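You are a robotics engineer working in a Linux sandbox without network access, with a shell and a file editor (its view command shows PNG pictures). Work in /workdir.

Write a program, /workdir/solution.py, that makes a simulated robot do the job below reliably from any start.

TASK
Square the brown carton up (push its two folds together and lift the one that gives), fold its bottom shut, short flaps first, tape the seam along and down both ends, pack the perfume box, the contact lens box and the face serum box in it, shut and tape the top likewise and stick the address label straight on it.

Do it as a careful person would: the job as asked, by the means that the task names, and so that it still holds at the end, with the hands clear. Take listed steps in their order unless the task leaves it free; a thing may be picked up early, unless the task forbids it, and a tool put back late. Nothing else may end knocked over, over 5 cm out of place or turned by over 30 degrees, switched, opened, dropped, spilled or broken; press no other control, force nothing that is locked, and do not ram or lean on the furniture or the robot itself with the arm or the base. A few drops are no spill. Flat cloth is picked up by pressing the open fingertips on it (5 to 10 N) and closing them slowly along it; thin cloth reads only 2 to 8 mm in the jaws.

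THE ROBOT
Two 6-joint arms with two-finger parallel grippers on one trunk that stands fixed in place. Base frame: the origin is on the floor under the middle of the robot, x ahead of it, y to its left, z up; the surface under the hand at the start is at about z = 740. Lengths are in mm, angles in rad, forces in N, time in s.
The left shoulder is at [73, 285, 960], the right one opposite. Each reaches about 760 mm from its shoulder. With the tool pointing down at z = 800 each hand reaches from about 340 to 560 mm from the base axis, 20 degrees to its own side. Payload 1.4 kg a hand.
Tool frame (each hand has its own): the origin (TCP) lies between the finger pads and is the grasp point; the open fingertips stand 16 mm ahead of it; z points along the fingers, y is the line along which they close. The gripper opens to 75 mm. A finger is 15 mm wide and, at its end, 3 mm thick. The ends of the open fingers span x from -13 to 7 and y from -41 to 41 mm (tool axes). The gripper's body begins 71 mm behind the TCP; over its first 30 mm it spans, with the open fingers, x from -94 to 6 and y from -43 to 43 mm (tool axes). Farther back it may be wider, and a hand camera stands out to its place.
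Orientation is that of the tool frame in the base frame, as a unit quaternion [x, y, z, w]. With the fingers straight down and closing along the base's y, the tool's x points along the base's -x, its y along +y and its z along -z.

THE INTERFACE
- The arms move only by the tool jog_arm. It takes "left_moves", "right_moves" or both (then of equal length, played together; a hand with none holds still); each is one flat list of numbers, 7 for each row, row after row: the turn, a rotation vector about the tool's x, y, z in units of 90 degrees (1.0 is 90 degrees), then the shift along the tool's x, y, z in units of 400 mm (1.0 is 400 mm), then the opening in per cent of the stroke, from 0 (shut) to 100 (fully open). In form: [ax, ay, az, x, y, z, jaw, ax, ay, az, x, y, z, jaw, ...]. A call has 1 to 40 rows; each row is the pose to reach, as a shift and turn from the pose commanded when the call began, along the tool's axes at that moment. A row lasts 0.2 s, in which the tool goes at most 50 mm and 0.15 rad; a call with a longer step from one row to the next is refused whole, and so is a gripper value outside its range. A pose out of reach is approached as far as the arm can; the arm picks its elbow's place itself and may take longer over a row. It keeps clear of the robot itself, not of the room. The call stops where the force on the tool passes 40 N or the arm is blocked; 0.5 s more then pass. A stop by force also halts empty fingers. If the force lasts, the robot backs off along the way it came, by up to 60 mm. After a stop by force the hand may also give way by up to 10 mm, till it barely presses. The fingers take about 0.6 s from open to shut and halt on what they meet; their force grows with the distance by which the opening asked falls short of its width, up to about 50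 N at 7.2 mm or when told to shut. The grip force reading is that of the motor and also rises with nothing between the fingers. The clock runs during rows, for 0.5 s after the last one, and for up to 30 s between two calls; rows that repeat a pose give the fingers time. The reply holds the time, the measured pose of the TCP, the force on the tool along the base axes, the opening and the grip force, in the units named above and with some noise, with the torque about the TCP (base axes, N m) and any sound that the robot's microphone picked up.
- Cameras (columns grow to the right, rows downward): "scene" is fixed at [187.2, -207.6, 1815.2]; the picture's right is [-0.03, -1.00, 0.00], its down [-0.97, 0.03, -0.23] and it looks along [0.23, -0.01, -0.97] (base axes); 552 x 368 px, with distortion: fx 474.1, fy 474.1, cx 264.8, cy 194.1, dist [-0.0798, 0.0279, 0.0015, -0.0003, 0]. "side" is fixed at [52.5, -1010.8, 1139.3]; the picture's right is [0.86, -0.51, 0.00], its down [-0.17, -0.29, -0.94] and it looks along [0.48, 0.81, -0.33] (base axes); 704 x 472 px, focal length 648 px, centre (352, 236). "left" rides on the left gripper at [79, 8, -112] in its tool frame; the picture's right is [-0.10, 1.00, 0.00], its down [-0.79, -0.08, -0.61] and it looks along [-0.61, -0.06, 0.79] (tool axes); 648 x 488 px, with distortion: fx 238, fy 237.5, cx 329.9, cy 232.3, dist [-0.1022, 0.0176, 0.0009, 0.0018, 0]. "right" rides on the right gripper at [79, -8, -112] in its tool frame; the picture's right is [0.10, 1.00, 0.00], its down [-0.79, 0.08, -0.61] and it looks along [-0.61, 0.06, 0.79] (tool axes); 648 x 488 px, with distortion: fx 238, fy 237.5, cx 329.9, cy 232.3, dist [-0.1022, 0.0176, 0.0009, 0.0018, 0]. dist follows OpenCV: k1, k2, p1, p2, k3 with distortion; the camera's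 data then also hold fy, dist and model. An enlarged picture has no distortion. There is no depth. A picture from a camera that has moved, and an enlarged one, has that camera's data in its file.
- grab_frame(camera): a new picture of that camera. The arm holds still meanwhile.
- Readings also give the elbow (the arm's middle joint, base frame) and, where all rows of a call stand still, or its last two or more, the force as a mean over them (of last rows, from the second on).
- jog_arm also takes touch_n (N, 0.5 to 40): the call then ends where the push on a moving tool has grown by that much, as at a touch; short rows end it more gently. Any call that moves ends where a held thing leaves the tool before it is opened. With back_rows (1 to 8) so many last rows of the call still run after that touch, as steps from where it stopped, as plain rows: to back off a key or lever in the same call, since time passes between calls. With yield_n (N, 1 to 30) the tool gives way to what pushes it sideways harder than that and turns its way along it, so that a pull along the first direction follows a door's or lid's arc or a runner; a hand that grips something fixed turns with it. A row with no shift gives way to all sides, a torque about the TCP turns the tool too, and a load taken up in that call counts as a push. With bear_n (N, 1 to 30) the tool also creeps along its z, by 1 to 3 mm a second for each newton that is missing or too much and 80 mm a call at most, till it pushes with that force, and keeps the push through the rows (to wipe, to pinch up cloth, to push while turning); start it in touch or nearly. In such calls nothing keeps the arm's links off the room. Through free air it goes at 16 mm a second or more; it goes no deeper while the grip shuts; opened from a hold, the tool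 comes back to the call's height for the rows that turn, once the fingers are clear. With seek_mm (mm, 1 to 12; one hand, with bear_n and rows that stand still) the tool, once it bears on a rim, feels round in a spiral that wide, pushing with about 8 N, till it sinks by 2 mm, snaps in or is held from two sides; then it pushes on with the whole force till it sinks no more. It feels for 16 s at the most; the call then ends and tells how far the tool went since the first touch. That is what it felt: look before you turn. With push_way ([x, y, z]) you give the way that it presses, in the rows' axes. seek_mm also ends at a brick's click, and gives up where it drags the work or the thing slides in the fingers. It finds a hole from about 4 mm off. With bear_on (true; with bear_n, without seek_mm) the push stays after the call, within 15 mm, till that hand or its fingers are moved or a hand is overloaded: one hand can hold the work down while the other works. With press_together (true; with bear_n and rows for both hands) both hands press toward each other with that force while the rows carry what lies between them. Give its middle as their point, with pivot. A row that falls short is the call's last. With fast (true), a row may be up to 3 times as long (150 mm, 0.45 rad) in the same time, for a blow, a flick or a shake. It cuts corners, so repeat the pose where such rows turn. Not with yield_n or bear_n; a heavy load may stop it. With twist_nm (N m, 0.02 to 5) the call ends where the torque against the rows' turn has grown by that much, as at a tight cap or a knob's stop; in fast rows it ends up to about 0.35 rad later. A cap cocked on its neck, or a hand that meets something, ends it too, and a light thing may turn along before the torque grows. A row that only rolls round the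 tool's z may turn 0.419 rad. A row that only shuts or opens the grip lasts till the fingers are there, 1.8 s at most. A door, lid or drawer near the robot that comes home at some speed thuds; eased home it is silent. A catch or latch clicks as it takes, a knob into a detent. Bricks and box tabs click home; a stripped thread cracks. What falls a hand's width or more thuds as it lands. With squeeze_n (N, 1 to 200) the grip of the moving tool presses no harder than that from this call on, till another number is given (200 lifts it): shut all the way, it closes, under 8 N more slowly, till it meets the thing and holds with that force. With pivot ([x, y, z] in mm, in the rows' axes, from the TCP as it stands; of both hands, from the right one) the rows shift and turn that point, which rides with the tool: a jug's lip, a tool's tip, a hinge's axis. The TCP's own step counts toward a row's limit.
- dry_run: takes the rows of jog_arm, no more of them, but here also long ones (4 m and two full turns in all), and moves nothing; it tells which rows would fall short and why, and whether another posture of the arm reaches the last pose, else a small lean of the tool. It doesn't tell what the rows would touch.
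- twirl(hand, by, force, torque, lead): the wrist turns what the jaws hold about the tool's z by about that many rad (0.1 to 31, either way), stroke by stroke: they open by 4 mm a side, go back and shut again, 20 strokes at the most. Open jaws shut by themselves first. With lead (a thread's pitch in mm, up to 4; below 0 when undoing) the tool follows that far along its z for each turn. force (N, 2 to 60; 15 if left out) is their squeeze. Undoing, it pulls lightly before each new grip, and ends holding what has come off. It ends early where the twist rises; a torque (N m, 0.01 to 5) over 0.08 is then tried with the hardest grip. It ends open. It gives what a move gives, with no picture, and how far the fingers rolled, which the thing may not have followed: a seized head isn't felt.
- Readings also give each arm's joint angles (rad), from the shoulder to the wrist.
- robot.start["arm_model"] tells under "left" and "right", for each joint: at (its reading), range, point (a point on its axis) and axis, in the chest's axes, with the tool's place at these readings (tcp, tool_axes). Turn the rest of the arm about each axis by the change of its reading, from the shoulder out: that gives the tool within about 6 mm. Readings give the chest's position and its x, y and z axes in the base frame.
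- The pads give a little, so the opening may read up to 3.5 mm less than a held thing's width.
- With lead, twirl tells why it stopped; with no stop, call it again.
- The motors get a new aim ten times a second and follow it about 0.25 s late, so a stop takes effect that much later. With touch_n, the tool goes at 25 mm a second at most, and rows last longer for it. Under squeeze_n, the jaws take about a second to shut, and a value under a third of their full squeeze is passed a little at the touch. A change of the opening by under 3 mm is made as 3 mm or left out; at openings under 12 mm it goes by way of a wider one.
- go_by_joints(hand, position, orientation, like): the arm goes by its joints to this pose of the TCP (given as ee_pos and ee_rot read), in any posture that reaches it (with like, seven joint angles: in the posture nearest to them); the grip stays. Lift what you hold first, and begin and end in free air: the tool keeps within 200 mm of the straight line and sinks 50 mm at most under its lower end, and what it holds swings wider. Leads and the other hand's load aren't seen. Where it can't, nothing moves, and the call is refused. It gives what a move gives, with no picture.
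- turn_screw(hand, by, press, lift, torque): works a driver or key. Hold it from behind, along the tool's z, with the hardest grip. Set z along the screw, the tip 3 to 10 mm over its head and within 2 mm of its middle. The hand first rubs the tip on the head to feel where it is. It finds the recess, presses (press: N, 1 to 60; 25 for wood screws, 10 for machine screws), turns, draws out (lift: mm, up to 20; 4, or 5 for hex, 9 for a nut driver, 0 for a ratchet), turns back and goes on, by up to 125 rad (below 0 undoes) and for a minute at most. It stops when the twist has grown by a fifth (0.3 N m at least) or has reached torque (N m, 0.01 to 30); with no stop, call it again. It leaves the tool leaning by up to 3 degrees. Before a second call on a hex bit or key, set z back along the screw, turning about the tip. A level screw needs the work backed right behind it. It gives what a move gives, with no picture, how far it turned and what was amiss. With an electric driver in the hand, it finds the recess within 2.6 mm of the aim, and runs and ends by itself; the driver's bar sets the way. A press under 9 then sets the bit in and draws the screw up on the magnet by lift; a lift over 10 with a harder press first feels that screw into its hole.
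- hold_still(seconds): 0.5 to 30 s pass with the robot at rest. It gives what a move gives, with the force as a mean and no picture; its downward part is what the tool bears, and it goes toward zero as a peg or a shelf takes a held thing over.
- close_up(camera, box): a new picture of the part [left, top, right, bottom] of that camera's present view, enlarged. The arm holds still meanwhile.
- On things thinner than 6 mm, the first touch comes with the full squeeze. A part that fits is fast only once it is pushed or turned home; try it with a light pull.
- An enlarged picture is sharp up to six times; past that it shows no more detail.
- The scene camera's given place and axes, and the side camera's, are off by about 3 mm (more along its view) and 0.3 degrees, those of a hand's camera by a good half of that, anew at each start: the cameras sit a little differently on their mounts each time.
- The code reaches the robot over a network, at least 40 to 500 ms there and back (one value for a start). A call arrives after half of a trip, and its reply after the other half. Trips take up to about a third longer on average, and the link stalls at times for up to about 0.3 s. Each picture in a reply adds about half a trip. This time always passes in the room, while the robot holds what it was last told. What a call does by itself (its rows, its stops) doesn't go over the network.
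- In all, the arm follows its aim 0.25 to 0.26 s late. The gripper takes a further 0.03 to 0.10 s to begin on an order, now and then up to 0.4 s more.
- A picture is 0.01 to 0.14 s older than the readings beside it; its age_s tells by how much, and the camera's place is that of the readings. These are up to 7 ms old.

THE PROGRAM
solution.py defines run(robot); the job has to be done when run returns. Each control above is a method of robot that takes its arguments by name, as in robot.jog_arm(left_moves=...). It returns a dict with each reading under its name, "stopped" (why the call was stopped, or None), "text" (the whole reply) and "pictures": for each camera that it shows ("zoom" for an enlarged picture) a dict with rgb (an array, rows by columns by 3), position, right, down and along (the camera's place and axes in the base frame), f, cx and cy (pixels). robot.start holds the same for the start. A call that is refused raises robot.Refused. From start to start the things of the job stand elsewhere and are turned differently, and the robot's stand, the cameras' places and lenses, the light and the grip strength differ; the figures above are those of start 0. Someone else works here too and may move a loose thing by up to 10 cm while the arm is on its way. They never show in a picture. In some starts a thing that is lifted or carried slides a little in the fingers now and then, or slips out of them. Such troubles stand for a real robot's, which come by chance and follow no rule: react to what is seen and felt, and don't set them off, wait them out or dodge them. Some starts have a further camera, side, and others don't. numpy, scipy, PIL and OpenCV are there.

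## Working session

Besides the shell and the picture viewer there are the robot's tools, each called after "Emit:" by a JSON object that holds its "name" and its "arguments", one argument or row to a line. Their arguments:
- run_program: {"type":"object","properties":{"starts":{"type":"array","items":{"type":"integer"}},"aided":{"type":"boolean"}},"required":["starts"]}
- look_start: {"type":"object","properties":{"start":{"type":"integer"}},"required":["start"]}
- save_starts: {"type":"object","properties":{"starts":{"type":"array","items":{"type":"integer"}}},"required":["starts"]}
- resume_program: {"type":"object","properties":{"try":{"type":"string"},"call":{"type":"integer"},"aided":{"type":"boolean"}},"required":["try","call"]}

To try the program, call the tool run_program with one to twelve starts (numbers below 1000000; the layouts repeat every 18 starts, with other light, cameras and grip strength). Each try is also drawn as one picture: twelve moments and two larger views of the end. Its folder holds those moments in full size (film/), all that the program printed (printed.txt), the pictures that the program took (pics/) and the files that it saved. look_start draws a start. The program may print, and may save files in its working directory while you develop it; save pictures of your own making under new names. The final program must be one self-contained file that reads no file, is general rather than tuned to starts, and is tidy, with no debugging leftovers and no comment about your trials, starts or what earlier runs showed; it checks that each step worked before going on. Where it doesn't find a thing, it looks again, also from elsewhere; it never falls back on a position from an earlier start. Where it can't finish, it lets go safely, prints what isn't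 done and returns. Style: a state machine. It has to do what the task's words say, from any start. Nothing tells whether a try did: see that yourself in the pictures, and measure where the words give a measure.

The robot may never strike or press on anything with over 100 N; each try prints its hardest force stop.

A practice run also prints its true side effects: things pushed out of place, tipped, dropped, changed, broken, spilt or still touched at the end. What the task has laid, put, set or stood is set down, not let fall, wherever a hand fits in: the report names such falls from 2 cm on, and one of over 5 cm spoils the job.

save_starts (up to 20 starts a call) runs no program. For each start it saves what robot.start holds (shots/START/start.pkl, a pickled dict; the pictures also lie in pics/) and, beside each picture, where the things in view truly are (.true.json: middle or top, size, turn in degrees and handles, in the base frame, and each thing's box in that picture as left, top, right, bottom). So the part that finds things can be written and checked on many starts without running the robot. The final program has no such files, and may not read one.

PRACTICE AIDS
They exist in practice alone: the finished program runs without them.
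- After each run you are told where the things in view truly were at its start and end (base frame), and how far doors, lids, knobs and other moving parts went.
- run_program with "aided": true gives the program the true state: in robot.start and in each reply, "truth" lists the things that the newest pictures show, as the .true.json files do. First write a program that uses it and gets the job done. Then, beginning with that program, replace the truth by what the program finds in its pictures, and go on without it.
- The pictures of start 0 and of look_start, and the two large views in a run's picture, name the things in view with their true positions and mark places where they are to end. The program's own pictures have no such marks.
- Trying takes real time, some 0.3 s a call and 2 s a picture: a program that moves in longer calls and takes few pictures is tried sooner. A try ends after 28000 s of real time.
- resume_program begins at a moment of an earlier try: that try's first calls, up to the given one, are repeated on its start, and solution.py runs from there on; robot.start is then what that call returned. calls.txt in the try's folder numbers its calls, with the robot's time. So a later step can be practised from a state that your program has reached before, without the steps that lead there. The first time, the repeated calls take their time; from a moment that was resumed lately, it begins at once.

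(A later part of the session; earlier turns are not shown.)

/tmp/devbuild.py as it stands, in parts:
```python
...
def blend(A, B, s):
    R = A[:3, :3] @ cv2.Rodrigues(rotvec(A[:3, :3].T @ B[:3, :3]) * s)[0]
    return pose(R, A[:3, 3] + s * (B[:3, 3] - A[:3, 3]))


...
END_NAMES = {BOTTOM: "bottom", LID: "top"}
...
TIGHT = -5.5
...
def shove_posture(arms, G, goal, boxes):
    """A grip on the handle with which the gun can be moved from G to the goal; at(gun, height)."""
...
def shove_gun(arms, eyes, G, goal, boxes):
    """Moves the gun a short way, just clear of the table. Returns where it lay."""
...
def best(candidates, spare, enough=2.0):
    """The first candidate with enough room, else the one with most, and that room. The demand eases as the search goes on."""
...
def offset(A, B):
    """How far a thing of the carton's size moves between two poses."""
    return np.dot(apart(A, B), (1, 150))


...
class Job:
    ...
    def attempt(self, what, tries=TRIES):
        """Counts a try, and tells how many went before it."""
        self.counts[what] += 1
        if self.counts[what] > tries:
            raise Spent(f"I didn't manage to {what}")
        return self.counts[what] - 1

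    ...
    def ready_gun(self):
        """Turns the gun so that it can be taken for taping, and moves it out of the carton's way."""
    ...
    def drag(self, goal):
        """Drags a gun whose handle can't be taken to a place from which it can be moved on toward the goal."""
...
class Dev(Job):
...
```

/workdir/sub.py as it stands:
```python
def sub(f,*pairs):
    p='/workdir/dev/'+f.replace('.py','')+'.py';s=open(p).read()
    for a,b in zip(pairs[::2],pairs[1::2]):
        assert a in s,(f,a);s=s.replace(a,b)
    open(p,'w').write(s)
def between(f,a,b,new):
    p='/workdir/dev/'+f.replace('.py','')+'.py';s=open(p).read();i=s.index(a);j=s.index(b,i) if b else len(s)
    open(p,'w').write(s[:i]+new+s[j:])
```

```bash
cd /workdir && cat dev/main.py && cat mk.sh && ls runs | tail -15 && wc -l dev/*.py
```

```text
def run(robot):
    Dev(robot).run()
#!/bin/bash
cd /workdir/dev; cat kin.py cam.py body.py flat.py carton.py sight.py things.py arms.py moves.py eyes.py square.py turn.py fold.py gun.py tape.py pack.py label.py job.py rig.py main.py > ../solution.py; cd ..; python3 -m py_compile solution.py
121_start9053
122_start9046
123_start0
124_start9046
124_start9054
124_start9055
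124_start9056
124_start9057
124_start9058
124_start9059
124_start9060
124_start9061
124_start9062
124_start9063
124_start9064
   317 dev/arms.py
    68 dev/body.py
   216 dev/cam.py
    97 dev/carton.py
   125 dev/eyes.py
   103 dev/fake.py
    37 dev/flat.py
   199 dev/fold.py
   281 dev/gun.py
   732 dev/job.py
   131 dev/kin.py
    50 dev/lab.py
   141 dev/label.py
     2 dev/main.py
    87 dev/moves.py
   188 dev/pack.py
    91 dev/rig.py
   158 dev/sight.py
   219 dev/square.py
   215 dev/tape.py
   132 dev/things.py
   197 dev/turn.py
  3786 total
```

```bash
cd /workdir && cat dev/job.py
```

```text
# ---------------------------------------------------------------- the job

# Where the carton may stand for each kind of work, as (x, y, yaw), the likelier places first.
FLAT_PLACES = choices((380, 350, 410, 320, 440, 300), (-183, -210, -155, -240, -125, -275, -300), (8, 0, 16))
SHORT_PLACES = choices((380, 360, 400, 340, 420, 320), (-140, -120, -160, -100, -185), (-8, -13, -3, 4))
LONG_PLACES = choices((380, 400, 360, 420, 340), (-200, -170, -230, -260, -290), (-8, -2, -13, 5))
TAPING_PLACES = choices((385, 365, 405, 345, 425, 445, 325, 465), (-140, -170, -110, -200, -80, -235), (43, 48, 38))
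LYING_PLACES = choices((420, 395, 445, 370, 470, 345), (-140, -110, -175, -210, -80, -245), (0, 12, -12, -25))
PACKING_PLACES = choices((370, 350, 390, 330, 410, 310), (-80, -55, -110, -30), (-30, -38, -22, -46))
LABEL_PLACES = choices((380, 350, 410, 320), (-150, -260, 20, -300), (28, 15, 5, 42, -10))
SPOTS = (choices((170, 215, 260, 143, 305, 238, 350), (330, 280, 385, 235, 440, 495, 360), (0, 30, -30, 60, 90, -60))
         + choices((240, 280, 200, 330, 380, 410), (535, 515, 470, 560, 410, 305, 255), (90, 60, -60, 0)))
DRAGS = choices((-100, -60, -140, -180, -20, 50, 100), (-120, -60, -180, 0, -240, 70))
RIGHTING_PLACES = choices((380, 440, 320), (-490, -430, -550), (0, -30, 30))
LOOKOUTS = ((LEFT, (380, 170)), (RIGHT, (420, -450)), (RIGHT, (400, -180)), (LEFT, (400, -20)))
WORK_LEFT, GUN_LEFT, TRIES, STRIPS = 90.0, -475.0, 6, 4


def best(candidates, spare, enough=2.0):
    """The first candidate with enough room, else the one with most, and that room. The demand eases as the search goes on."""
    top = None, -np.inf
    for n, candidate in enumerate(candidates):
        value = spare(candidate)
        if value > top[1]:
            top = candidate, value
        if top[1] >= enough - min(0.08 * n, 4):
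            break
    return top


def least(*spares):
    """The least of some rooms, which are worked out only as long as there is hope."""
    value = np.inf
    for spare in spares:
        value = min(value, spare())
        if value < -8:
            break
    return value


def offset(A, B):
    """How far a thing of the carton's size moves between two poses."""
    return np.dot(apart(A, B), (1, 150))


def near(K):
    """Places round the one that the carton has."""
    return choices(K.middle[0] + vec(0, -20, 20, -40, 40), K.middle[1] + vec(0, 30, -30, 60), K.yaw + vec(0, -10, 10, -20))


class Job:
    """The state machine. Each state looks at the work, does one step if that is needed, and returns the next state."""

    def __init__(self, robot):
        self.robot, self.arms = robot, Arms(robot)
        self.eyes = Eyes(robot, self.arms)
        self.K = self.G = self.L = self.front = None
        self.beyond = [block(900, -210, 0, (500, 540, 400))]
        self.uncalibrated, self.goods, self.inside, self.taped = list(HANDS), {}, [], {}
        self.gun_home = self.gun_taken = self.grip = self.good_held = self.pinch = self.label_held = self.brought = None
        self.labelled, self.tidied, self.counts = False, False, Counter()
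        # A fit to a picture that shows too little ends in an error of arithmetic.
        self.faults = Trouble, robot.Refused, ValueError, IndexError, cv2.error

    def run(self):
        state = self.find_flat
        while state:
            try:
                state = state()
            except self.faults as trouble:
                state = self.recover(state, trouble)
        print(f"Not done: {self.undone()}." if self.undone() else "The carton is packed, taped and labelled.")

    def attempt(self, what, tries=TRIES):
        """Counts a try, and tells how many went before it."""
        self.counts[what] += 1
        if self.counts[what] > tries:
            raise Spent(f"I didn't manage to {what}")
        return self.counts[what] - 1

    # -------- knowing where things are

    def around(self, *but):
        """What hands and carton keep clear of."""
        if self.front is None:
            return self.beyond + [block(500, 0, 0, (700, 1600, 80))]
        things = dict(self.goods, gun=gun_box(self.G), feeder=feeder_box(self.L), label=(self.L, vec(*LABEL_HALF, 3)))
        return self.beyond + [box for name, box in things.items() if name not in but]

    def everything(self, *but):
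        return self.around(*but) + (self.K.panels() if self.K else [])

    def park(self):
        """Takes both hands out of the scene camera's way, the one with the shorter way first if it can."""
        arms = self.arms
        far = {h: apart(arms.aim(h), arms.park[h])[0] for h in HANDS}
        away = sorted((h for h in HANDS if far[h] > 30), key=far.get)
        for hand in away[:-1]:
            with suppress(Trouble):
                arms.travel(hand, arms.park[hand], self.everything(), guarded=False)
                away.remove(hand)
        for hand in away[::-1]:
            arms.travel(hand, arms.park[hand], self.everything(), guarded=False)

    def views(self):
        """Pictures to search in: the scene camera's, then the hand cameras' from several places."""
        self.park()
        yield self.eyes.look("scene")
        for hand, (x, y) in LOOKOUTS:
            with suppress(Trouble):
                self.eyes.go_looking(hand, vec(x, y, TABLE), -Z, (330, 280), self.everything())
                view = self.eyes.look(hand)
                self.park()
                yield view

    def find(self, what, guess):
        for view in self.views():
            found = guess(view)
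            if found is not None:
                return view, found
        raise Trouble(f"I can't find the {what}")

    def see_flat(self):
        view, C = self.find("flat carton", guess_flat)
        C, share = fit_flat(self.eyes.closer(view, apply(C, (75, 0, 10)), 190), C)
        if share < 0.4:
            raise Trouble("the flat carton's edges aren't clear")
        self.K = opened(C)
        self.eyes.note_backdrop(self.K)
        note("flat", C[:2, 3], self.K.yaw, share)

    def see_gun(self):
        view, G = self.find("tape gun", guess_gun)
        view = self.eyes.closer(view, apply(G, (0, 0, 30)), 160)
        fitted, share = fit_gun(view, G)
        self.G = fitted if share > 0.3 else G
        note("see gun", share, gun_likeness(view, self.G))
        fallen = fit_fallen_gun(view) if share < 0.6 and self.gun_home is not None else None
        if fallen is not None and gun_likeness(view, fallen) > gun_likeness(view, self.G) + 0.1:
            self.G = fallen

    def see_label(self):
        view, L = self.find("address label", guess_label)
        fitted, share = fit_fed_label(self.eyes.closer(view, L[:3, 3], 90), L)
        self.L = fitted if share > 0.4 else L

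    def see_good(self, name):
        view, box = self.find(name, lambda view: guess_good(view, name))
        view = self.eyes.closer(view, box[0][:3, 3], 90)
        fitted, share = fit_good(view, name, box)
        if share < 0.8:
            standing, found = fit_on_end(view, name, box[0][:3, 3])
            note("on end?", name, share, found)
            if found > max(share + 0.2, 0.5):
                fitted, share = standing, found
        self.goods[name] = fitted if share > 0.4 else box

    def see(self, skew=0, flaps=0, may_topple=False):
        """Finds the opened carton again; its skew and its upper flaps may be off by about so many degrees.

        The outline hardly tells a lying carton from a standing one, so these are compared if it may have toppled.
        """
        def fit(M):
            return fit_carton(sight, M, (15, 15, 6, skew, *(flaps * (M.flaps[M.upper] < 80 * DEG) * (not M.lying))))

        self.park()
        K = self.K
        for wide in (may_topple, False, True, False, True):
            sight = self.eyes.sight(K.middle + 30 * Z)
            before, (K, _) = K, max(map(fit, [K, *rough_cartons(sight, self.K)] if wide else [K]), key=lambda found: found[1])
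            N = unfolded(sight, K)
            K = K if N is K else fit(N)[0]
            note("seen", describe(K), sight.agreement(K))
            if sight.agreement(K) > 0.7 and apart(K.T, before.T)[0] < 40:
                self.K = K
                return sight
        raise Trouble("I can't make out how the carton stands")

    def see_raised(self):
        """Finds the carton after a try at squaring it, however far its walls have stayed up."""
        C = flat_frame(self.K)
        self.K = opened(C, 85)
        self.park()
        sight = self.eyes.sight(self.K.middle + 30 * Z)
        self.K, _ = max((fit_carton(sight, opened(C, skew), (30, 30, 6, 20, 0, 0, 0, 0)) for skew in (12, 45, 85)), key=lambda fit: fit[1])
        self.see(skew=20)

    def guard(self):
        moved = displaced(self.eyes.sight(self.K.middle + 30 * Z), self.K)
        if moved:
            self.K = moved
            raise Trouble("the carton has been moved")

    # -------- choosing and reaching places

    def overhang(self, K):
        return self.front - min(T[0, 3] - np.abs(T[0, :3]) @ half for T, half in K.panels())

    def stands(self, K):
        """Whether the carton is on the table, but for its flaps or a corner, and clear of the other things."""
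        allowed = 60 if K.lying else 50 if abs(K.yaw) > 30 else 25 if K.upper == LID else -8
        return self.overhang(K) < allowed and carton_room(K, self.around()) > 10

    def place(self, K, places, *spares, enough=2.0):
        """The carton at the place that has most room by all these measures, and that room."""
        candidates = sorted(filter(self.stands, (K.moved(*place) for place in places)), key=lambda N: not N.lying and self.overhang(N) > 25)
        N, room = best(candidates, lambda N: least(*[partial(spare, N) for spare in spares]), enough)
        note("place", N and describe(N), room)
        if N is None:
            raise Trouble("no room for the carton")
        return N, room

    def carrier(self):
        """How the standing carton is moved, and the room for that: by a flap while it is empty and one is upright."""
        by_flap = not self.inside and self.K.flaps[self.K.upper][self.K.facing(-self.K.far)] < 20 * DEG
        return (carry_by_flap, flap_spare) if by_flap else (carry, carry_spare)

    def bring(self, places, spare):
        """Moves the standing carton to one of the places, unless it has room enough where it is."""
        if spare(self.K) < (-4 if self.brought is places else 0):
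            goal, room = self.place(self.K, places, spare, lambda N: self.carrier()[1](self.arms, N, N, self.around()))
            self.carry_to(goal, spare, room)
            self.brought = places

    def stage(self, goal, way_spare):
        """The goal if the carton can be taken there in one go, else a place on the way."""
        arms, K, boxes = self.arms, self.K, self.around()
        (x, y, _), (dx, dy, _), turn = goal.middle, K.middle - goal.middle, K.yaw - goal.yaw
        stages = choices(x + vec(0, -20, dx / 2, -40, dx), y + vec(0, dy / 2, dy), goal.yaw + turn * vec(0, 0.5, 0.75, 1))
        stages = [goal] + [N for N in (K.moved(*stage) for stage in stages[1:]) if offset(N.T, K.T) > 25 and self.stands(N)]
        return best(stages, lambda N: least(lambda: way_spare(arms, K, N, boxes),
                                            lambda: max(way_spare(arms, N, goal, boxes), -3) + 1), 0)[0]

    def carry_to(self, goal, spare, room):
        """Takes the standing carton toward the goal, in several goes if need be, till it has about the room that it would have there."""
        for goes in range(6):
            if spare(self.K) >= min(room - 2, 0) - 1.5 * max(goes - 1, 0) or offset(self.K.T, goal.T) < 8:
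                return
            move, way_spare = self.carrier()
            N = self.stage(goal, way_spare)
            move(self.arms, self.K, N, self.around())
            self.K = N
            self.see(10 * (not self.taped), 8)
        raise Trouble("the carton didn't get to its place")

    def stand(self, places, spare):
        """Stands the lying carton up: at one of the places if a hand can take it there, else about where it lies."""
        arms, K, boxes = self.arms, self.K, self.around()
        reach = partial(flap_spare, arms, K, boxes=boxes)
        N, _ = self.place(tumbled(K), places, reach, spare)
        if reach(N) < -2:
            N, _ = self.place(tumbled(K), near(K), reach)
        carry_by_flap(arms, K, N, boxes)
        self.K = N
        self.see(10 * (not self.taped), 10, may_topple=True)

    def right_gun(self):
        """Lays a gun that has fallen and stands on edge back on its plate, at a place where it can be taken again."""
        arms = self.arms
        while rest_of(self.G):
            self.attempt("lay the tape gun on its side")
            if rest_of(self.G) == PLATE_UP:
                raise Trouble("the tape gun lies plate up")
            G, boxes = self.G, self.everything("gun")

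            def spare(way):
                laid = resting(way[-1], 0)
                return least(lambda: apply(laid, GUN_BALLS[:, :3])[:, 0].min() - self.front - 50,
                             lambda: min(clearance(carried(inv(M), GUN_BALLS), beside_gun(G, boxes)) for M in (*way[1:], laid)),
                             lambda: tipping_posture(arms, way, boxes).spare, lambda: shove_posture(arms, laid, laid, boxes).spare)

            places = [slid(G, (x - G[0, 3], y - G[1, 3], turn * DEG + 1e-9)) for x, y, turn in RIGHTING_PLACES]
            way, room = best((tipping_way(G, place, share) for place in places for share in (0.65, 0.45)), spare)
            note("right", rest_of(G), apply(G, HANDLE[0]), apply(way[-1], HANDLE[0]), way[-1][2, :3], room)
            if room < TIGHT:
                raise Trouble("no room to lay the tape gun on its side")
            tip_gun(arms, way, boxes)
            self.see_gun()

    def ready_gun(self):
        """Turns the gun so that it can be taken for taping, and moves it out of the carton's way."""
        self.right_gun()
        for _ in range(4):
            away = np.inf if self.gun_taken is None else offset(self.G, self.gun_taken)
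            if gun_spare(self.arms, self.G, self.everything("gun")) >= (-4 if away < 25 else 0) and self.G[1, 3] < GUN_LEFT + 15:
                return
            if away < 40:
                self.gun_taken = None
            self.shove(self.better_for_gun() if self.gun_taken is None else self.gun_taken)
        raise Trouble("the tape gun didn't come to lie well")

    def better_for_gun(self):
        arms, G, boxes = self.arms, self.G, self.everything("gun")
        moves = choices((0, -25, -50, 25, -80), (0, -25, -50, 30, 60, 100), (0, 10, 18, 26, 34, 42, 50, -15, -35))
        goals = [slid(G, (dx, min(0, GUN_LEFT - G[1, 3]) + dy, turn * DEG + 1e-9)) for dx, dy, turn in moves]
        goal, _ = best((M for M in goals if M[0, 3] > self.front + 80 and M[1, 3] < GUN_LEFT + 5), lambda M: least(
            lambda: gun_spare(arms, M, boxes) - 4,
            lambda: min(clearance(carried(inv(blend(G, M, s)), GUN_BALLS), boxes) for s in (0.5, 1)) - 6,
< truncated lines 300-385 >
...     (hand, far), room = best(choices(HANDS, (50, -50, 80, -80, 110, -110, 140, -140)), spare)
        note("push", name, hand, far, room)
        if room < TIGHT:
            raise Trouble(f"no room to move the {name}")
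        push_box(arms, hand, (B, half), far, boxes)
        self.goods[name] = shifted(B, far * B[:3, 0]), half

    def take(self, name, hand, posture):
        at = need(posture, f"take the {name}")
        self.good_held = name, hand, at
        with trying(self.arms, hand, at):
            self.goods[name] = pick(self.arms, self.eyes, hand, name, self.goods[name], at, self.everything(name))

    def set_down(self):
        name, hand, at = self.good_held
        set_aside(self.arms, hand, at, *self.goods[name], self.everything(name))
        self.good_held = None

    # -------- the states

    def find_flat(self):
        self.attempt("find the carton")
        self.see_flat()
        far = max(T[0, 3] + np.abs(T[0, :3]) @ half for T, half in self.K.panels())
        self.beyond = [block(max(far + 10, 600) + 250, -210, 0, (500, 540, 400))]
        return self.calibrate

    def calibrate(self):
        """Finds each arm's offsets from its camera's pictures of the flat carton."""
        if not self.uncalibrated:
            return self.survey
        arms, eyes, hand = self.arms, self.eyes, self.uncalibrated[0]
        self.attempt(f"calibrate the {hand} arm", 4)
        C, sights, arms.fix[hand] = flat_frame(self.K), [], np.zeros(9)
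        for T in eyes.viewpoints(hand, apply(C, (75, 0, 10)), self.around()):
            with suppress(Trouble):
                arms.travel(hand, T, self.around())
                view = eyes.look(hand)
                seen, share, normal = fit_camera(view, C)
                if share > 0.3:
                    sights.append((view.raw, seen, normal))
                    misfits = eyes.calibrate(hand, sights)
        self.see_flat()
        far, turn = apart(C, flat_frame(self.K))
        note("calibrated", hand, len(sights), sights and misfits, far)
        if far < 3 and turn < DEG and len(sights) >= 4 and np.sort(misfits)[3] < 8:
            self.uncalibrated.remove(hand)
        return self.calibrate

    def survey(self):
        self.attempt("find all things")
        self.see_gun()
        self.see_label()
        for name in GOODS:
            self.see_good(name)
        _, self.front = self.find("table's edge", table_front)
        self.arms.guard = self.guard
        return self.clear_table

    def clear_table(self):
        """Moves the boxes and the gun out of the carton's way."""
        for name, (B, half) in self.goods.items():
            if B[1, 3] - np.abs(B[1, :3]) @ half < WORK_LEFT or on_end(B):
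                self.attempt(f"move the {name} aside")
                self.put_aside(name)
                self.see_good(name)
                return self.clear_table
        self.ready_gun()
        return self.lay_ready

    def lay_ready(self):
        """Slides the flat carton to where it can be squared and stood up."""
        self.see_flat()
        arms, K, boxes = self.arms, self.K, self.around()

        def standing_spare(N):
            squared = opened(flat_frame(N), 85)
            return flap_spare(arms, squared, tumbled(squared), boxes)

        spares = lambda N: squaring_spare(arms, N, boxes), standing_spare
        here = least(*[partial(spare, K) for spare in spares])
        if here >= 0:
            return self.square
        goal, room = self.place(K, FLAT_PLACES, *spares, lambda N: max(sliding_spare(arms, K, N, boxes) + 5, 3), enough=7)
        if here >= min(room, 0) - 2 * self.counts["slide the carton"]:
            return self.square
        self.attempt("slide the carton")
        N = self.stage(goal, sliding_spare)
        slide(arms, K, N, boxes)
        self.K = N
        return self.lay_ready

    def square(self):
        if self.K.skew > SQUARED * DEG:
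            return self.stand_up
        self.attempt("square the carton", 8)
        Squarer(self.arms, self.K, self.around()).square()
        self.see_raised()
        return self.square if self.K.skew > GAPING * DEG else self.lay_ready

    def stand_up(self):
        if not self.K.lying:
            return self.fold_shorts
        self.attempt("stand the carton up")
        self.stand(SHORT_PLACES, lambda N: shorts_spare(self.arms, N, self.around()))
        return self.stand_up

    def fold_shorts(self):
        arms, boxes = self.arms, self.around()
        for hand in (RIGHT, LEFT):
            K = self.K
            if K.flaps[K.upper][K.facing(SIDE[hand] * K.left)] < 60 * DEG:
                failures = self.attempt(f"fold the {hand} short flap of the {END_NAMES[K.upper]}")
                self.bring(SHORT_PLACES, lambda N: shorts_spare(arms, N, boxes) + 3)
                fold_shorts(arms, self.K, hand, boxes, failures)
                self.K.skew = np.pi / 2
                self.see(6 * (not self.taped), 10)
                return self.fold_shorts
        return self.fold_longs

    def fold_longs(self):
        arms, boxes = self.arms, self.around()
        for side, name in ((-1, "near"), (1, "far")):
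            K = self.K
            if K.flaps[K.upper][K.facing(side * K.far)] < HALF_SHUT * DEG:
                self.attempt(f"fold the {name} long flap of the {END_NAMES[K.upper]}", 4)
                self.bring(LONG_PLACES, lambda N: longs_spare(arms, N, boxes))
                fold_long(arms, self.K, self.K.facing(side * self.K.far), boxes)
                self.see(4 * (not self.taped), 10)
                return self.fold_longs
        return self.tape

    def tape(self):
        arms, end = self.arms, self.K.upper
        self.attempt(f"tape the {END_NAMES[end]}", 9)
        self.K.flaps[end][::2] = np.minimum(self.K.flaps[end][::2], (GABLE + 10) * DEG)
        self.bring(TAPING_PLACES, lambda N: taping_spare(arms, N, self.around("gun")))
        self.see_gun()
        self.ready_gun()
        self.grip = TAPING_GRIP
        self.G, self.grip = take_gun(arms, self.eyes, self.G, self.everything("gun"))
        self.gun_taken, self.gun_home = self.G, self.G if self.gun_home is None else self.gun_home
        if slid_in_hand(self.grip):
            raise Trouble("the tape gun has slid in the fingers")
        self.K.skew = np.pi / 2
        taper = Taper(arms, self.eyes, self.K, self.grip, self.around("gun"))
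        try:
            taper.lay()
        finally:
            self.grip = taper.grip
        self.counts["strips", end] += 1
        return self.check_tape

    def return_gun(self):
        put_gun(self.arms, self.eyes, self.G, self.grip, self.everything("gun"))
        self.grip = None

    def see_tail(self, hand):
        """The share of tape on the end wall at that hand's side, in a list that is empty if the wall can't be seen."""
        for _ in range(2):
            with suppress(Trouble):
                return [tail_taped(self.eyes, self.K, hand, self.everything())]
            self.park()
        print(f"I couldn't get a look at the tape on the {hand} end wall.")
        return []

    def check_tape(self):
        self.attempt("see the tape", 16)
        if self.grip is not None:
            self.return_gun()
        view = self.see().view
        K = self.K
        shares = [seam_taped(view, K), *[share for hand in HANDS for share in self.see_tail(hand)]]
        note("tape", *shares)
        if min(shares) < 0.7 and self.counts["strips", K.upper] < STRIPS:
            print(f"The tape on the {END_NAMES[K.upper]} isn't whole; I lay another strip.")
            return self.tape
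        self.taped[K.upper] = min(shares) >= 0.7
        return self.turn_over if K.upper == BOTTOM else self.peel_label

    def turn_over(self):
        """Lays the carton on a long wall, and stands it on its bottom by a lid flap."""
        arms, K, boxes = self.arms, self.K, self.around()
        if K.upper == LID and not K.lying:
            return self.pack
        tries = self.attempt("turn the carton over", 8)
        if K.lying:
            self.stand(PACKING_PLACES, lambda N: packing_spare(arms, N, boxes))
            return self.turn_over

        def spare(M, N):
            return least(lambda: carry_spare(arms, M, N, boxes), lambda: flap_spare(arms, N, tumbled(N), boxes))

        N, room = self.place(tumbled(K), LYING_PLACES + near(K), partial(spare, K))
        if room < -1 and tries < 3:
            goal, more = self.place(tumbled(K), LYING_PLACES, lambda N: spare(K.moved(*N.middle[:2], N.yaw), N))
            if more > room + 2:
                self.carry_to(K.moved(*goal.middle[:2], goal.yaw), lambda M: spare(M, goal), more)
                return self.turn_over
        carry(arms, K, N, boxes)
        self.K = N
        self.see(may_topple=True)
        return self.turn_over

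    def pack(self):
        arms = self.arms
        name = next((name for name in GOODS if name not in self.inside), None)
        self.see(flaps=8)
        if name is None:
            return self.fold_shorts
        failures = self.attempt(f"pack the {name}", 7)
        self.bring(PACKING_PLACES, lambda N: packing_spare(arms, N, self.around()))
        if failures > 0 and len(self.inside) == 2 or failures > 1 and self.inside:
            make_room(arms, self.K, self.around())
        self.see_good(name)
        B, half = self.goods[name]
        posture = good_posture(arms, [B], half, self.everything(name))
        if posture.spare < 2 or on_end(B) or arms.failures[LEFT, posture.at.args[0]] > 1:
            self.put_aside(name)
            return self.pack
        self.take(name, LEFT, posture)
        put_in(arms, self.K, self.goods[name][1], LANES[len(self.inside)], self.around(name), failures > 3)
        self.good_held = None
        self.look_inside()
        return self.pack

    def look_inside(self):
        """Notes the boxes that the left hand's camera sees in the carton."""
        self.arms.grip(LEFT, 48, squeeze_n=200)
        self.arms.travel(LEFT, in_carton(self.K, MIDDLE_LANE, OVER_CARTON), self.everything(), keep=10, guarded=False)
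        for name in packed(self.eyes.look(LEFT), self.K):
            if name not in self.inside:
                self.inside.append(name)
                del self.goods[name]
        note("inside", self.inside)

    def peel_label(self):
        arms = self.arms
        failures = self.attempt("peel the label off")
        if self.pinch and guess_label(next(self.views())) is None:
            print("The label has come away on the fingers.")
            arms.grip(self.pinch[0], 0)
            self.label_held = self.pinch
            return self.stick_label
        self.see_label()
        L, boxes = self.L, self.around("feeder", "label")

        def spare(hand, N):
            return labelling_spare(arms, L, N, hand, boxes)

        self.bring(LABEL_PLACES, lambda N: best(HANDS, lambda hand: spare(hand, N))[1])
        hand, _ = best(HANDS, lambda hand: spare(hand, self.K), 0)
        self.pinch = hand, need(label_posture(arms, L, self.K, hand, boxes), "take the label")
        peel(arms, self.eyes, *self.pinch, L, self.everything("label"), (0, 3, -3)[failures % 3])
        self.label_held = self.pinch
        return self.stick_label

    def stick_label(self):
        self.attempt("stick the label on", 3)
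        hand, at = self.label_held
        lay_label(self.arms, hand, at, self.K, self.around("label"))
        self.label_held = self.pinch = None
        self.see()
        slant = label_slant(self.eyes.zoom(self.K.middle + HALF[1] * Z, 120), self.K, hand)
        note("slant", slant)
        if slant is None:
            return self.peel_label
        self.labelled = slant < 8
        return self.tidy

    def tidy(self):
        """Puts the gun back as it lay, and takes the hands away."""
        self.attempt("put the tape gun back")
        self.see_gun()
        self.right_gun()
        far, turn = apart(self.G, self.gun_home)
        if far > 20 or turn > 12 * DEG:
            self.shove(self.gun_home)
            return self.tidy
        self.park()
        self.tidied = True
        return None

    # -------- trouble

    def let_go(self, anywhere):
        """Puts down what the hands hold, but for the label, and draws them back."""
        arms = self.arms
        for hand in HANDS:
            if anywhere and arms.load[hand] is not None and arms.gap(hand) > 15:
                with suppress(Trouble):
                    arms.lower(hand, [shifted(arms.aim(hand), -down * Z) for down in range(10, 300, 10)])
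                arms.load[hand] = None
        if self.grip is not None and arms.load[RIGHT] is not None:
            arms.back_off(LEFT)
            arms.back_off(RIGHT, Z)
            self.return_gun()
        if self.good_held and arms.load[self.good_held[1]] is not None and arms.gap(self.good_held[1]) > 15:
            self.set_down()
        self.grip = self.good_held = None
        for hand in HANDS:
            if not self.label_held or self.label_held[0] != hand:
                arms.load[hand] = None
                if arms.gap(hand) > 0.6:
                    arms.grip(hand, max(arms.gap(hand) + 12, 30), squeeze_n=200)
                arms.back_off(hand)
        self.park()

    def recover(self, state, trouble):
        """Lets go, looks at everything anew, and tells which state to go on with."""
        print(f"{state.__name__}: {trouble}")
        note("TROUBLE", state.__name__, trouble)
        for anywhere in (False, False, True, True):
            with suppress(*self.faults):
                self.let_go(anywhere)
                if isinstance(trouble, Spent) or self.counts["trouble"] > 20:
                    break
                self.counts["trouble"] += 1
                return self.look_anew(state)
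        return None

    def look_anew(self, state):
        if self.front is None:
            return self.find_flat
        if state == self.square:
            self.see_raised()
        if state in (self.clear_table, self.lay_ready) or self.K.skew < GAPING * DEG:
            state = self.clear_table
            self.see_flat()
        else:
            self.see(8 * (not self.taped), 25, state in (self.stand_up, self.turn_over) or self.carrier()[0] is carry_by_flap)
        if state == self.pack:
            with suppress(Trouble):
                self.look_inside()
        with suppress(Trouble):
            self.see_gun()
        for name in list(self.goods):
            self.see_good(name)
        return state

    def undone(self):
        steps = [("taping the bottom", self.taped.get(BOTTOM)), *[(f"packing the {name}", name in self.inside) for name in GOODS],
                 ("taping the top", self.taped.get(LID)), ("the label", self.labelled), ("putting the tape gun back", self.tidied)]
        return ", ".join(step for step, done in steps if not done)


def run(robot):
    Job(robot).run()
```

```bash
cd /workdir && sed -n 298,388p dev/job.py && grep -n "def drag_posture" -A45 dev/gun.py && sed -n 1,91p dev/rig.py
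```

```text
            lambda: gun_spare(arms, M, boxes) - 4,
            lambda: min(clearance(carried(inv(blend(G, M, s)), GUN_BALLS), boxes) for s in (0.5, 1)) - 6,
            lambda: shove_posture(arms, G, M, boxes).spare - 2))
        if goal is None:
            raise Trouble("no room for the tape gun")
        note("gun goal", difference(G, goal)[2] / DEG, goal[:2, 3] - G[:2, 3])
        return goal

    def shove(self, goal):
        """Moves the gun to the goal, or as far toward it as one grip allows."""
        arms, G, boxes = self.arms, self.G, self.everything("gun")
        self.G, room = best([blend(G, goal, s) for s in (1, 0.75, 0.5, 0.3)], lambda M: shove_posture(arms, G, M, boxes).spare, 0.5)
        if room < TIGHT:
            self.G = G
            self.drag(goal)
        lay = G if room < TIGHT else shove_gun(arms, self.eyes, G, self.G, boxes)
        self.gun_home = lay if self.gun_home is None else self.gun_home
        self.see_gun()

    def drag(self, goal):
        """Drags a gun whose handle can't be taken to a place from which it can be moved on toward the goal."""
        arms, G, boxes = self.arms, self.G, self.everything("gun")

        def room_at(M, boxes):
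            return clearance(carried(inv(M), GUN_BALLS), boxes)

        def spare(M):
            return least(lambda: apply(M, GUN_BALLS[:, :3])[:, 0].min() - self.front - 30, lambda: room_at(M, boxes),
                         lambda: min(room_at(blend(G, M, s), beside_gun(G, boxes)) for s in (0.25, 0.5, 0.75)) + 3,
                         lambda: drag_posture(arms, G, M, boxes).spare,
                         lambda: shove_posture(arms, M, blend(M, goal, 0.3), boxes).spare - 3)

        M, room = best((shifted(G, vec(dx, dy, 0)) for dx, dy in DRAGS), spare)
        note("drag to", M[:2, 3] - G[:2, 3], room)
        if room < TIGHT - 3:
            raise Trouble("no room to move the tape gun")
        drag_gun(arms, G, M, boxes)
        self.G = M

    def put_aside(self, name):
        """Lays a box down on a free spot left of the work, where the hand can take it again."""
        arms, (B, half), boxes = self.arms, self.goods[name], self.everything(name)
        spots = [block(x, y, (yaw + end) * DEG + 1e-9, 2 * half)[0] for y, x, yaw in SPOTS for end in (0, 180)]

        def free(view, bare, left, S):
            ground = face(S, -half[0] - 8, half[0] + 8, -half[1] - 8, half[1] + 8, -half[2])
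            return (ground[:, 1].min() > WORK_LEFT + 20 and ground[:, 1].max() < left and ground[:, 0].min() > self.front
                    and np.prod(shows(view, bare, ground)) > 0.9 and clearance(box_balls(S, half), boxes) > 23)

        def worth(room):
            return min(room, room / 2) - 1

        def spare(hand, A, grips, S):
            return least(lambda: good_posture(arms, [S], half, boxes).spare - 4,
                         lambda: worth(good_posture(arms, [A, S], half, boxes, hand, grips).spare))

        holds = [(A, TIPPING_GRIP) for A in (B, slid(B, (0, 0, np.pi)))] if on_end(B) else [(B, LEVEL_GRIP), (B, ROLLED_GRIP)]
        ways = [(min(good_posture(arms, [A], half, boxes, hand, grips).spare, 6), hand, A, grips)
                for (A, grips), hand in product(holds, HANDS)]
        ways = sorted((way for way in ways if way[0] >= TIGHT + 1), key=lambda way: -way[0])
        left = np.inf
        for view in islice(self.views(), 2):
            left = min(left, table_left(view, self.front))
            open_spots = list(filter(partial(free, view, bare_table(view), left), spots))
            for at_box, hand, A, grips in ways:
                S, room = best(open_spots, partial(spare, hand, A, grips), worth(at_box))
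                note("aside", name, hand, grips[0], S is not None and S[:2, 3], room)
                if room >= min(-1, at_box - 1.5):
                    self.goods[name] = A, half
                    self.take(name, hand, good_posture(arms, [A, S], half, boxes, hand, grips))
                    self.goods[name] = S, half
                    return self.set_down()
        if on_end(B):
            raise Trouble(f"no room to lay the {name} down")
        self.push_free(name)

    def push_free(self, name):
        """Pushes a box that the fingers can't get round along its length, to where it lies freer."""
        arms, (B, half), boxes = self.arms, self.goods[name], self.everything(name)

        def spare(option):
            hand, far = option
            midway, S = (shifted(B, s * far * B[:3, 0]) for s in (0.5, 1))
            return least(lambda: S[0, 3] - self.front - 60, lambda: min(clearance(box_balls(M, half), boxes) for M in (midway, S)) + 4,
                         lambda: push_posture(arms, hand, B, half, far, boxes).spare,
                         lambda: max(good_posture(arms, [S], half, boxes, h, LEVEL_GRIP).spare for h in HANDS) - 2)

        (hand, far), room = best(choices(HANDS, (50, -50, 80, -80, 110, -110, 140, -140)), spare)
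        note("push", name, hand, far, room)
        if room < TIGHT:
            raise Trouble(f"no room to move the {name}")
200:def drag_posture(arms, G, goal, boxes):
201-    """Fingertips on either side of the knob on the roll's hub; at(gun, height)."""
202-
203-    def at(option, gun, up=0):
204-        pitch, heading = option
205-        return placed(over(rot(Z, heading * DEG + 1e-9)[:, 0], ROLL, pitch)[:3, :3], apply(gun, ROLL) + up * Z, TIP)
206-
207-    def steps(at):
208-        return [(at(M, up), beside_gun(M, boxes), boxes) for M, up in (*product((G, goal), (0, 50)), (blend(G, goal, 0.5), 0))]
209-
210-    return choose(arms, RIGHT, at, choices((0, -15, 15, -30, 30, -45, 45), (180, 135, -135, 90, -90, 45, -45, 0)), steps, 44, 8)
211-
212-
213-def drag_gun(arms, G, goal, boxes):
214-    """Presses on the roll and drags the gun over the table."""
215-    at = need(drag_posture(arms, G, goal, boxes), "drag the tape gun")
216-    with trying(arms, RIGHT, at):
217-        arms.grip(RIGHT, 44, squeeze_n=200)
218-        arms.travel(RIGHT, at(G, 50), beside_gun(G, boxes) + [gun_box(G)], keep=15, guarded=False)
219-        arms.move(RIGHT, at(G, 10), speed=50)
220-        arms.settle({RIGHT: at(G, 10)}, 1.5)
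221-        touch_down(arms, {RIGHT: at(G)}, 8)
222-        arms.grip(RIGHT, 0)
223-        for s in np.linspace(0, 1, 11)[1:]:
224-            T = at(blend(G, goal, s))
225-            note("drag", arms.miss(RIGHT, T), arms.gap(RIGHT))
226-            if abs(arms.miss(RIGHT, T)[2]) > 12:
227-                raise Trouble("the fingertips aren't on the tape gun's roll")
228-            arms.move(RIGHT, bearing(arms, RIGHT, T, 8 * unit(goal[:3, 3] - G[:3, 3]) - 14 * Z), speed=40)
229-        arms.move(RIGHT, arms.at(RIGHT), speed=40)
230-    arms.grip(RIGHT, 44)
231-    arms.back_off(RIGHT, Z)
232-
233-
234-def tipping_way(G, moved, share):
235-    """The poses in which a standing gun is moved, and then tipped that share of the way on to its plate, always near the table."""
236-    way = [G, blend(G, moved, 0.5), *[blend(moved, resting(moved, 0), s) for s in np.linspace(0, share, 4)]]
237-    return [shifted(M, (2 - over_table(M)) * Z) for M in way]
238-
239-
240-def tipping_posture(arms, way, boxes):
241-    """A grip from above on the roll of a standing gun; at(gun, height)."""
242-    G = way[0]
243-
244-    def at(option, gun, up=0):
245-        pitch, end = option

# ---- development only
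import pickle, time, os, glob, sys, types, traceback
np.set_printoptions(precision=1,suppress=True,linewidth=200)
_m=types.ModuleType("sol");sys.modules["sol"]=_m
for _c in(View,Carton): setattr(_m,_c.__name__,_c);_c.__module__="sol"
_log=open('log.txt','w')
def log(*a): print(*a,file=_log,flush=True)
def note(*a): log('  .',*[round(float(x),2 if abs(x)<1.01 else 1) if isinstance(x,(float,np.floating)) else np.array(x) if isinstance(x,tuple) else x for x in a])
class Spy:
    def __init__(s,r): s.r=r;s.n=0;s.start=r.start;s.truth=r.start.get('truth',[]);s.Refused=r.Refused;s.t=0
    def __getattr__(s,k):
        def f(**kw):
            s.n+=1
            r=getattr(s.r,k)(**kw)
            if r.get('truth'): s.truth=r['truth']
            s.t=r.get('time',s.t)
            if k in('jog_arm','hold_still','go_by_joints'):
                for l in r['text'].split('\n'):
                    if l.strip() and not l.startswith(('hardest press','stops so far','left_','right_','time','chest','left joints','right joints')): log(f'  .{l[7:]}' if l.startswith('heard') else f'   TEXT[{s.n}] {l[:200]}')
            return r
        return f
_k=[0]
def keep(view,name):
    _k[0]+=1
    im=(view.rgb if hasattr(view,'rgb') else view)[:,:,::-1].copy();cv2.putText(im,f'{_k[0]} {name}',(5,22),0,.7,(0,255,255),2)
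    cv2.imwrite(f'v{_k[0]:03d}_{name}.png',im)
def describe(K): return f"{K.middle[0]:.0f} {K.middle[1]:.0f} {'L' if K.lying else 'SU'[K.upper==LID]} yaw {K.yaw:.0f} skew {K.skew/DEG:.0f} {np.round(K.flaps[K.upper]/DEG).astype(int)}"
def drawn(v,K):
    im=v.rgb.copy()
    for T,half in K.panels()[4:]:
        for p in v.project(apply(T,RIM[::3]*half)): cv2.circle(im,(int(p[0]+.5),int(p[1]+.5)),1,(0,255,0),-1)
    return im
STATES='find_flat calibrate survey clear_table lay_ready square stand_up fold_shorts fold_longs tape check_tape turn_over pack peel_label stick_label tidy'.split()
class Dev(Job):
    def __init__(s,robot,stop=None,resume=None):
        s.stop,s.first=stop,'find_flat'
        if not resume:
            super().__init__(Spy(robot));s.side=View(robot.start['pictures']['side']) if 'side' in robot.start['pictures'] else None;return
        d=pickle.load(open(glob.glob(f'/workdir/runs/{resume[0]}/*_{resume[1]}.ck')[0],'rb'));r=Spy(robot);r.n=d['n']
        s.__dict__.update(d['j']);g=d['j'].get('gun_places',0);g!=0 and s.__dict__.update(gun_home=g[0] if g else None,gun_taken=None);s.__dict__.setdefault('brought',None);s.__dict__.setdefault('pinch',None);s.robot=r;s.stop,s.first=stop,d['state'];s.taped=dict.fromkeys(s.taped,True)
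        s.arms=Arms.__new__(Arms);s.arms.__dict__.update(d['a']);s.arms.__dict__.setdefault('failures',Counter());s.arms.__dict__.setdefault('park',{h:parking(h,vec(400,0,1800)) for h in HANDS});s.arms.robot=r;'edges' in d['j'] and s.__dict__.update(front=None if s.edges is None else s.edges[0]);s.faults=Trouble,robot.Refused,ValueError,IndexError,cv2.error;s.arms.guard=s.guard if s.front is not None else None
        s.eyes=Eyes.__new__(Eyes);s.eyes.__dict__.update(d['e']);s.eyes.__dict__.setdefault('backdrop',np.zeros(s.eyes.lens['scene'].size[::-1],np.float32));s.eyes.white=s.eyes.white['scene'] if isinstance(s.eyes.white,dict) else s.eyes.white;s.eyes.robot=r;s.eyes.arms=s.arms
    def ck(s,name):
        cut=lambda o:{k:v for k,v in o.__dict__.items() if k not in('robot','arms','eyes','guard','faults')}
        import copy
        def light(v):
            v=copy.copy(v);v.rgb=v.level=v.chroma=v.grey=None;return v
        if not s.label_held and not s.pinch: pickle.dump(dict(a={**cut(s.arms),'reading':{k:v for k,v in s.arms.reading.items() if k!='pictures'}},e={**cut(s.eyes),'lens':{k:light(v) for k,v in s.eyes.lens.items()}},j=cut(s),n=s.robot.n,state=name),open(f'{name}_{s.robot.n}.ck','wb'))
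    def run(s):
        state=getattr(s,s.first);n=-1
        while state:
            name=state.__name__
            if s.robot.n!=n: s.ck(name);log(f'{name} n={s.robot.n} t={s.robot.t:.0f} cpu={time.process_time():.0f}')
            n=s.robot.n
            if name==s.stop: s.ck(name);return
            try: state=state()
            except s.faults as t:
                log('!!',name,t,[f.name for f in traceback.extract_tb(t.__traceback__)][2:],s.robot.n);s.counts['shots']+=1;s.counts['shots']<3 and s.shot('trouble');state=s.recover(state,t)
        log('END',s.robot.t,s.undone());s.shot('end')
    def let_go(s,*a):
        try: super().let_go(*a)
        except Exception as t: log('!! let_go',t,[f.name for f in traceback.extract_tb(t.__traceback__)][2:],s.robot.n);raise
    def look_anew(s,state):
        try: return super().look_anew(state)
        except Exception as t: log('!! look_anew',t,[f.name for f in traceback.extract_tb(t.__traceback__)][2:],s.robot.n);raise
    def shot(s,tag):
        p=s.K.middle if s.K else vec(400,-100,760);keep(s.eyes.zoom(p,260),tag)
        if s.side:
            c=s.side.project(p);k=200*s.side.f[0]/np.linalg.norm(s.side.T[:3,3]-p);w,h=s.side.size
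            keep(s.robot.close_up(camera='side',box=[int(x) for x in(max(0,c[0]-k*1.5),max(0,c[1]-k),min(w,c[0]+k*1.5),min(h,c[1]+k))])['pictures']['zoom']['rgb'],tag)
    def see(s,*a,**k):
        S=super().see(*a,**k);keep(drawn(S.view,s.K),'see');pickle.dump(((S.view.rgb,S.view.f,S.view.c,S.view.T,S.view.white),s.K),open(f'see{_k[0]:03d}.pkl','wb'))
        T={t['name'].replace('brown carton','c'):t for t in s.robot.truth}
        if T: log('    true',' '.join(sorted(f"{''.join(w[0] for w in k.split()[1:3])}={t['now']:.0f}" for k,t in T.items() if 'now' in t)))
        return S
SNAP=None
def film(J,cams=('scene',)):
    global SNAP
    def f(hand,tag,M=None):
        a=J.arms;note(tag,a.at(hand)[:3,3],'miss',a.miss(hand),'F',a.force(hand),a.gap(hand))
        for c in cams: keep(J.eyes.zoom(J.K.middle,230) if c=='scene' else J.eyes.look(hand if c=='own' else c),tag)
        if M: versus(J,M)
    SNAP=f;return J
def versus(J,M):
    N=('front','right','back','left');names=['brown carton']+[f'brown carton {n} wall' for n in N[1:]]+[f'brown carton {n} {w} flap' for w in('bottom','top') for n in N]
    T={t['name']:t for t in J.robot.truth}
    log('     ',*[f"{''.join(w[0] for w in k.split()[2:4]) or 'fw'}{np.round(np.array(T[k]['centre'])-b[0][:3,3]).astype(int)}" for b,k in zip(M.panels(),names) if k in T])
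def which(robot,*cands):
    def t(run,n): return next(float(l.split()[1]) for l in open(f'/workdir/runs/{run}/calls.txt') if l.split()[0]==str(n))
    return min(cands,key=lambda c:abs(t(*c)-robot.start['time']))
```

```bash
cd /workdir && cat > /tmp/e.py <<'EOF'
from sub import *
sub('job','''        self.G, room = best([blend(G, goal, s) for s in (1, 0.75, 0.5, 0.3)], lambda M: shove_posture(arms, G, M, boxes).spare, 0.5)
        if room < TIGHT:
            self.G = G
            self.drag(goal)
        lay = G if room < TIGHT else shove_gun(arms, self.eyes, G, self.G, boxes)
        self.gun_home = lay if self.gun_home is None else self.gun_home
''','''        M, room = best([blend(G, goal, s) for s in (1, 0.75, 0.5, 0.3)], lambda M: shove_posture(arms, G, M, boxes).spare, 0.5)
        if room < TIGHT:
            self.drag(goal)
        else:
            self.G = M
            G = shove_gun(arms, self.eyes, G, M, boxes)
        self.gun_home = G if self.gun_home is None else self.gun_home
''','''        self.attempt(f"tape the {END_NAMES[end]}", 9)
        self.K.flaps''','''        self.attempt(f"tape the {END_NAMES[end]}", 9)
        if self.gun_taken is not None and offset(self.G, self.gun_taken) > 60 and self.counts["fetch the gun"] < 2:
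            self.counts["fetch the gun"] += 1
            self.ready_gun()
        self.K.flaps''')
EOF
PYTHONPATH=. python3 /tmp/e.py; cat > dev/main.py <<'EOF'
def run(robot):
    Dev(robot, resume=('124_start9061', 339)).run()
EOF
./mk.sh; cp solution.py /tmp/devbuild.py; grep -n -A40 "^tape n=" runs/124_start9061/log.txt | cut -c1-170 | head -70
```

```text
98:tape n=339 t=693 cpu=93
99-  . place 345 -235 S yaw 43 skew 88 [44 87 44 87] 0
100-  . seen 307 -236 S yaw 44 skew 88 [44 87 43 87] 0.91
101-  . seen 348 -236 S yaw 43 skew 88 [43 87 43 87] 0.87
102-  . see gun 0.76 0.64
103-!! tape no room to move the tape gun ['ready_gun', 'shove', 'shove_gun', 'need'] 374
104-  . TROUBLE tape no room to move the tape gun
105-  . seen 348 -236 S yaw 43 skew 88 [43 87 43 87] 0.87
106-  . see gun 0.78 0.64
107-  . on end? contact lens box 0.65 0.07
108:tape n=385 t=788 cpu=112
109-  . see gun 0.78 0.64
110-!! tape no room to move the tape gun ['ready_gun', 'shove', 'shove_gun', 'need'] 387
111-  . TROUBLE tape no room to move the tape gun
112-  . seen 348 -236 S yaw 43 skew 88 [43 87 43 87] 0.86
113-  . see gun 0.78 0.64
114-  . on end? contact lens box 0.69 0.17
115:tape n=396 t=788 cpu=119
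116-  . see gun 0.78 0.64
117-!! tape no room to move the tape gun ['ready_gun', 'shove', 'shove_gun', 'need'] 398
118-  . TROUBLE tape no room to move the tape gun
119-  . seen 348 -236 S yaw 43 skew 88 [43 87 43 87] 0.86
120-  . see gun 0.78 0.64
121-  . on end? contact lens box 0.65 0.17
122:tape n=407 t=788 cpu=127
123-  . see gun 0.76 0.64
124-!! tape no room to move the tape gun ['ready_gun', 'shove', 'shove_gun', 'need'] 409
125-  . TROUBLE tape no room to move the tape gun
126-  . seen 348 -236 S yaw 43 skew 88 [43 87 43 87] 0.87
127-  . see gun 0.8 0.64
128-  . on end? contact lens box 0.6 0.16
129:tape n=418 t=788 cpu=134
130-  . see gun 0.78 0.64
131-!! tape no room to move the tape gun ['ready_gun', 'shove', 'shove_gun', 'need'] 420
132-  . TROUBLE tape no room to move the tape gun
133-  . seen 348 -236 S yaw 43 skew 88 [43 87 43 87] 0.87
134-  . see gun 0.78 0.64
135-  . on end? contact lens box 0.64 0.1
136:tape n=429 t=788 cpu=141
137-  . see gun 0.78 0.64
138-!! tape no room to move the tape gun ['ready_gun', 'shove', 'shove_gun', 'need'] 431
139-  . TROUBLE tape no room to move the tape gun
140-  . seen 348 -236 S yaw 43 skew 88 [43 87 43 87] 0.86
141-  . see gun 0.76 0.64
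142-  . on end? contact lens box 0.64 0.09
143:tape n=440 t=788 cpu=149
144-  . see gun 0.78 0.64
145-!! tape no room to move the tape gun ['ready_gun', 'shove', 'shove_gun', 'need'] 442
146-  . TROUBLE tape no room to move the tape gun
147-  . seen 348 -236 S yaw 43 skew 88 [43 87 43 87] 0.87
148-  . see gun 0.77 0.64
149-  . on end? contact lens box 0.61 0.16
150:tape n=451 t=788 cpu=157
151-  . see gun 0.79 0.64
152-!! tape no room to move the tape gun ['ready_gun', 'shove', 'shove_gun', 'need'] 453
153-  . TROUBLE tape no room to move the tape gun
154-  . seen 348 -236 S yaw 43 skew 88 [43 87 43 87] 0.87
155-  . see gun 0.78 0.64
156-  . on end? contact lens box 0.6 0.17
157:tape n=462 t=788 cpu=166
158-!! tape I didn't manage to tape the bottom ['attempt'] 462
159-  . TROUBLE tape I didn't manage to tape the bottom
160-END 787.5 taping the bottom, packing the face serum box, packing the contact lens box, packing the perfume box, taping the top, the label, putting the tape gun back
```

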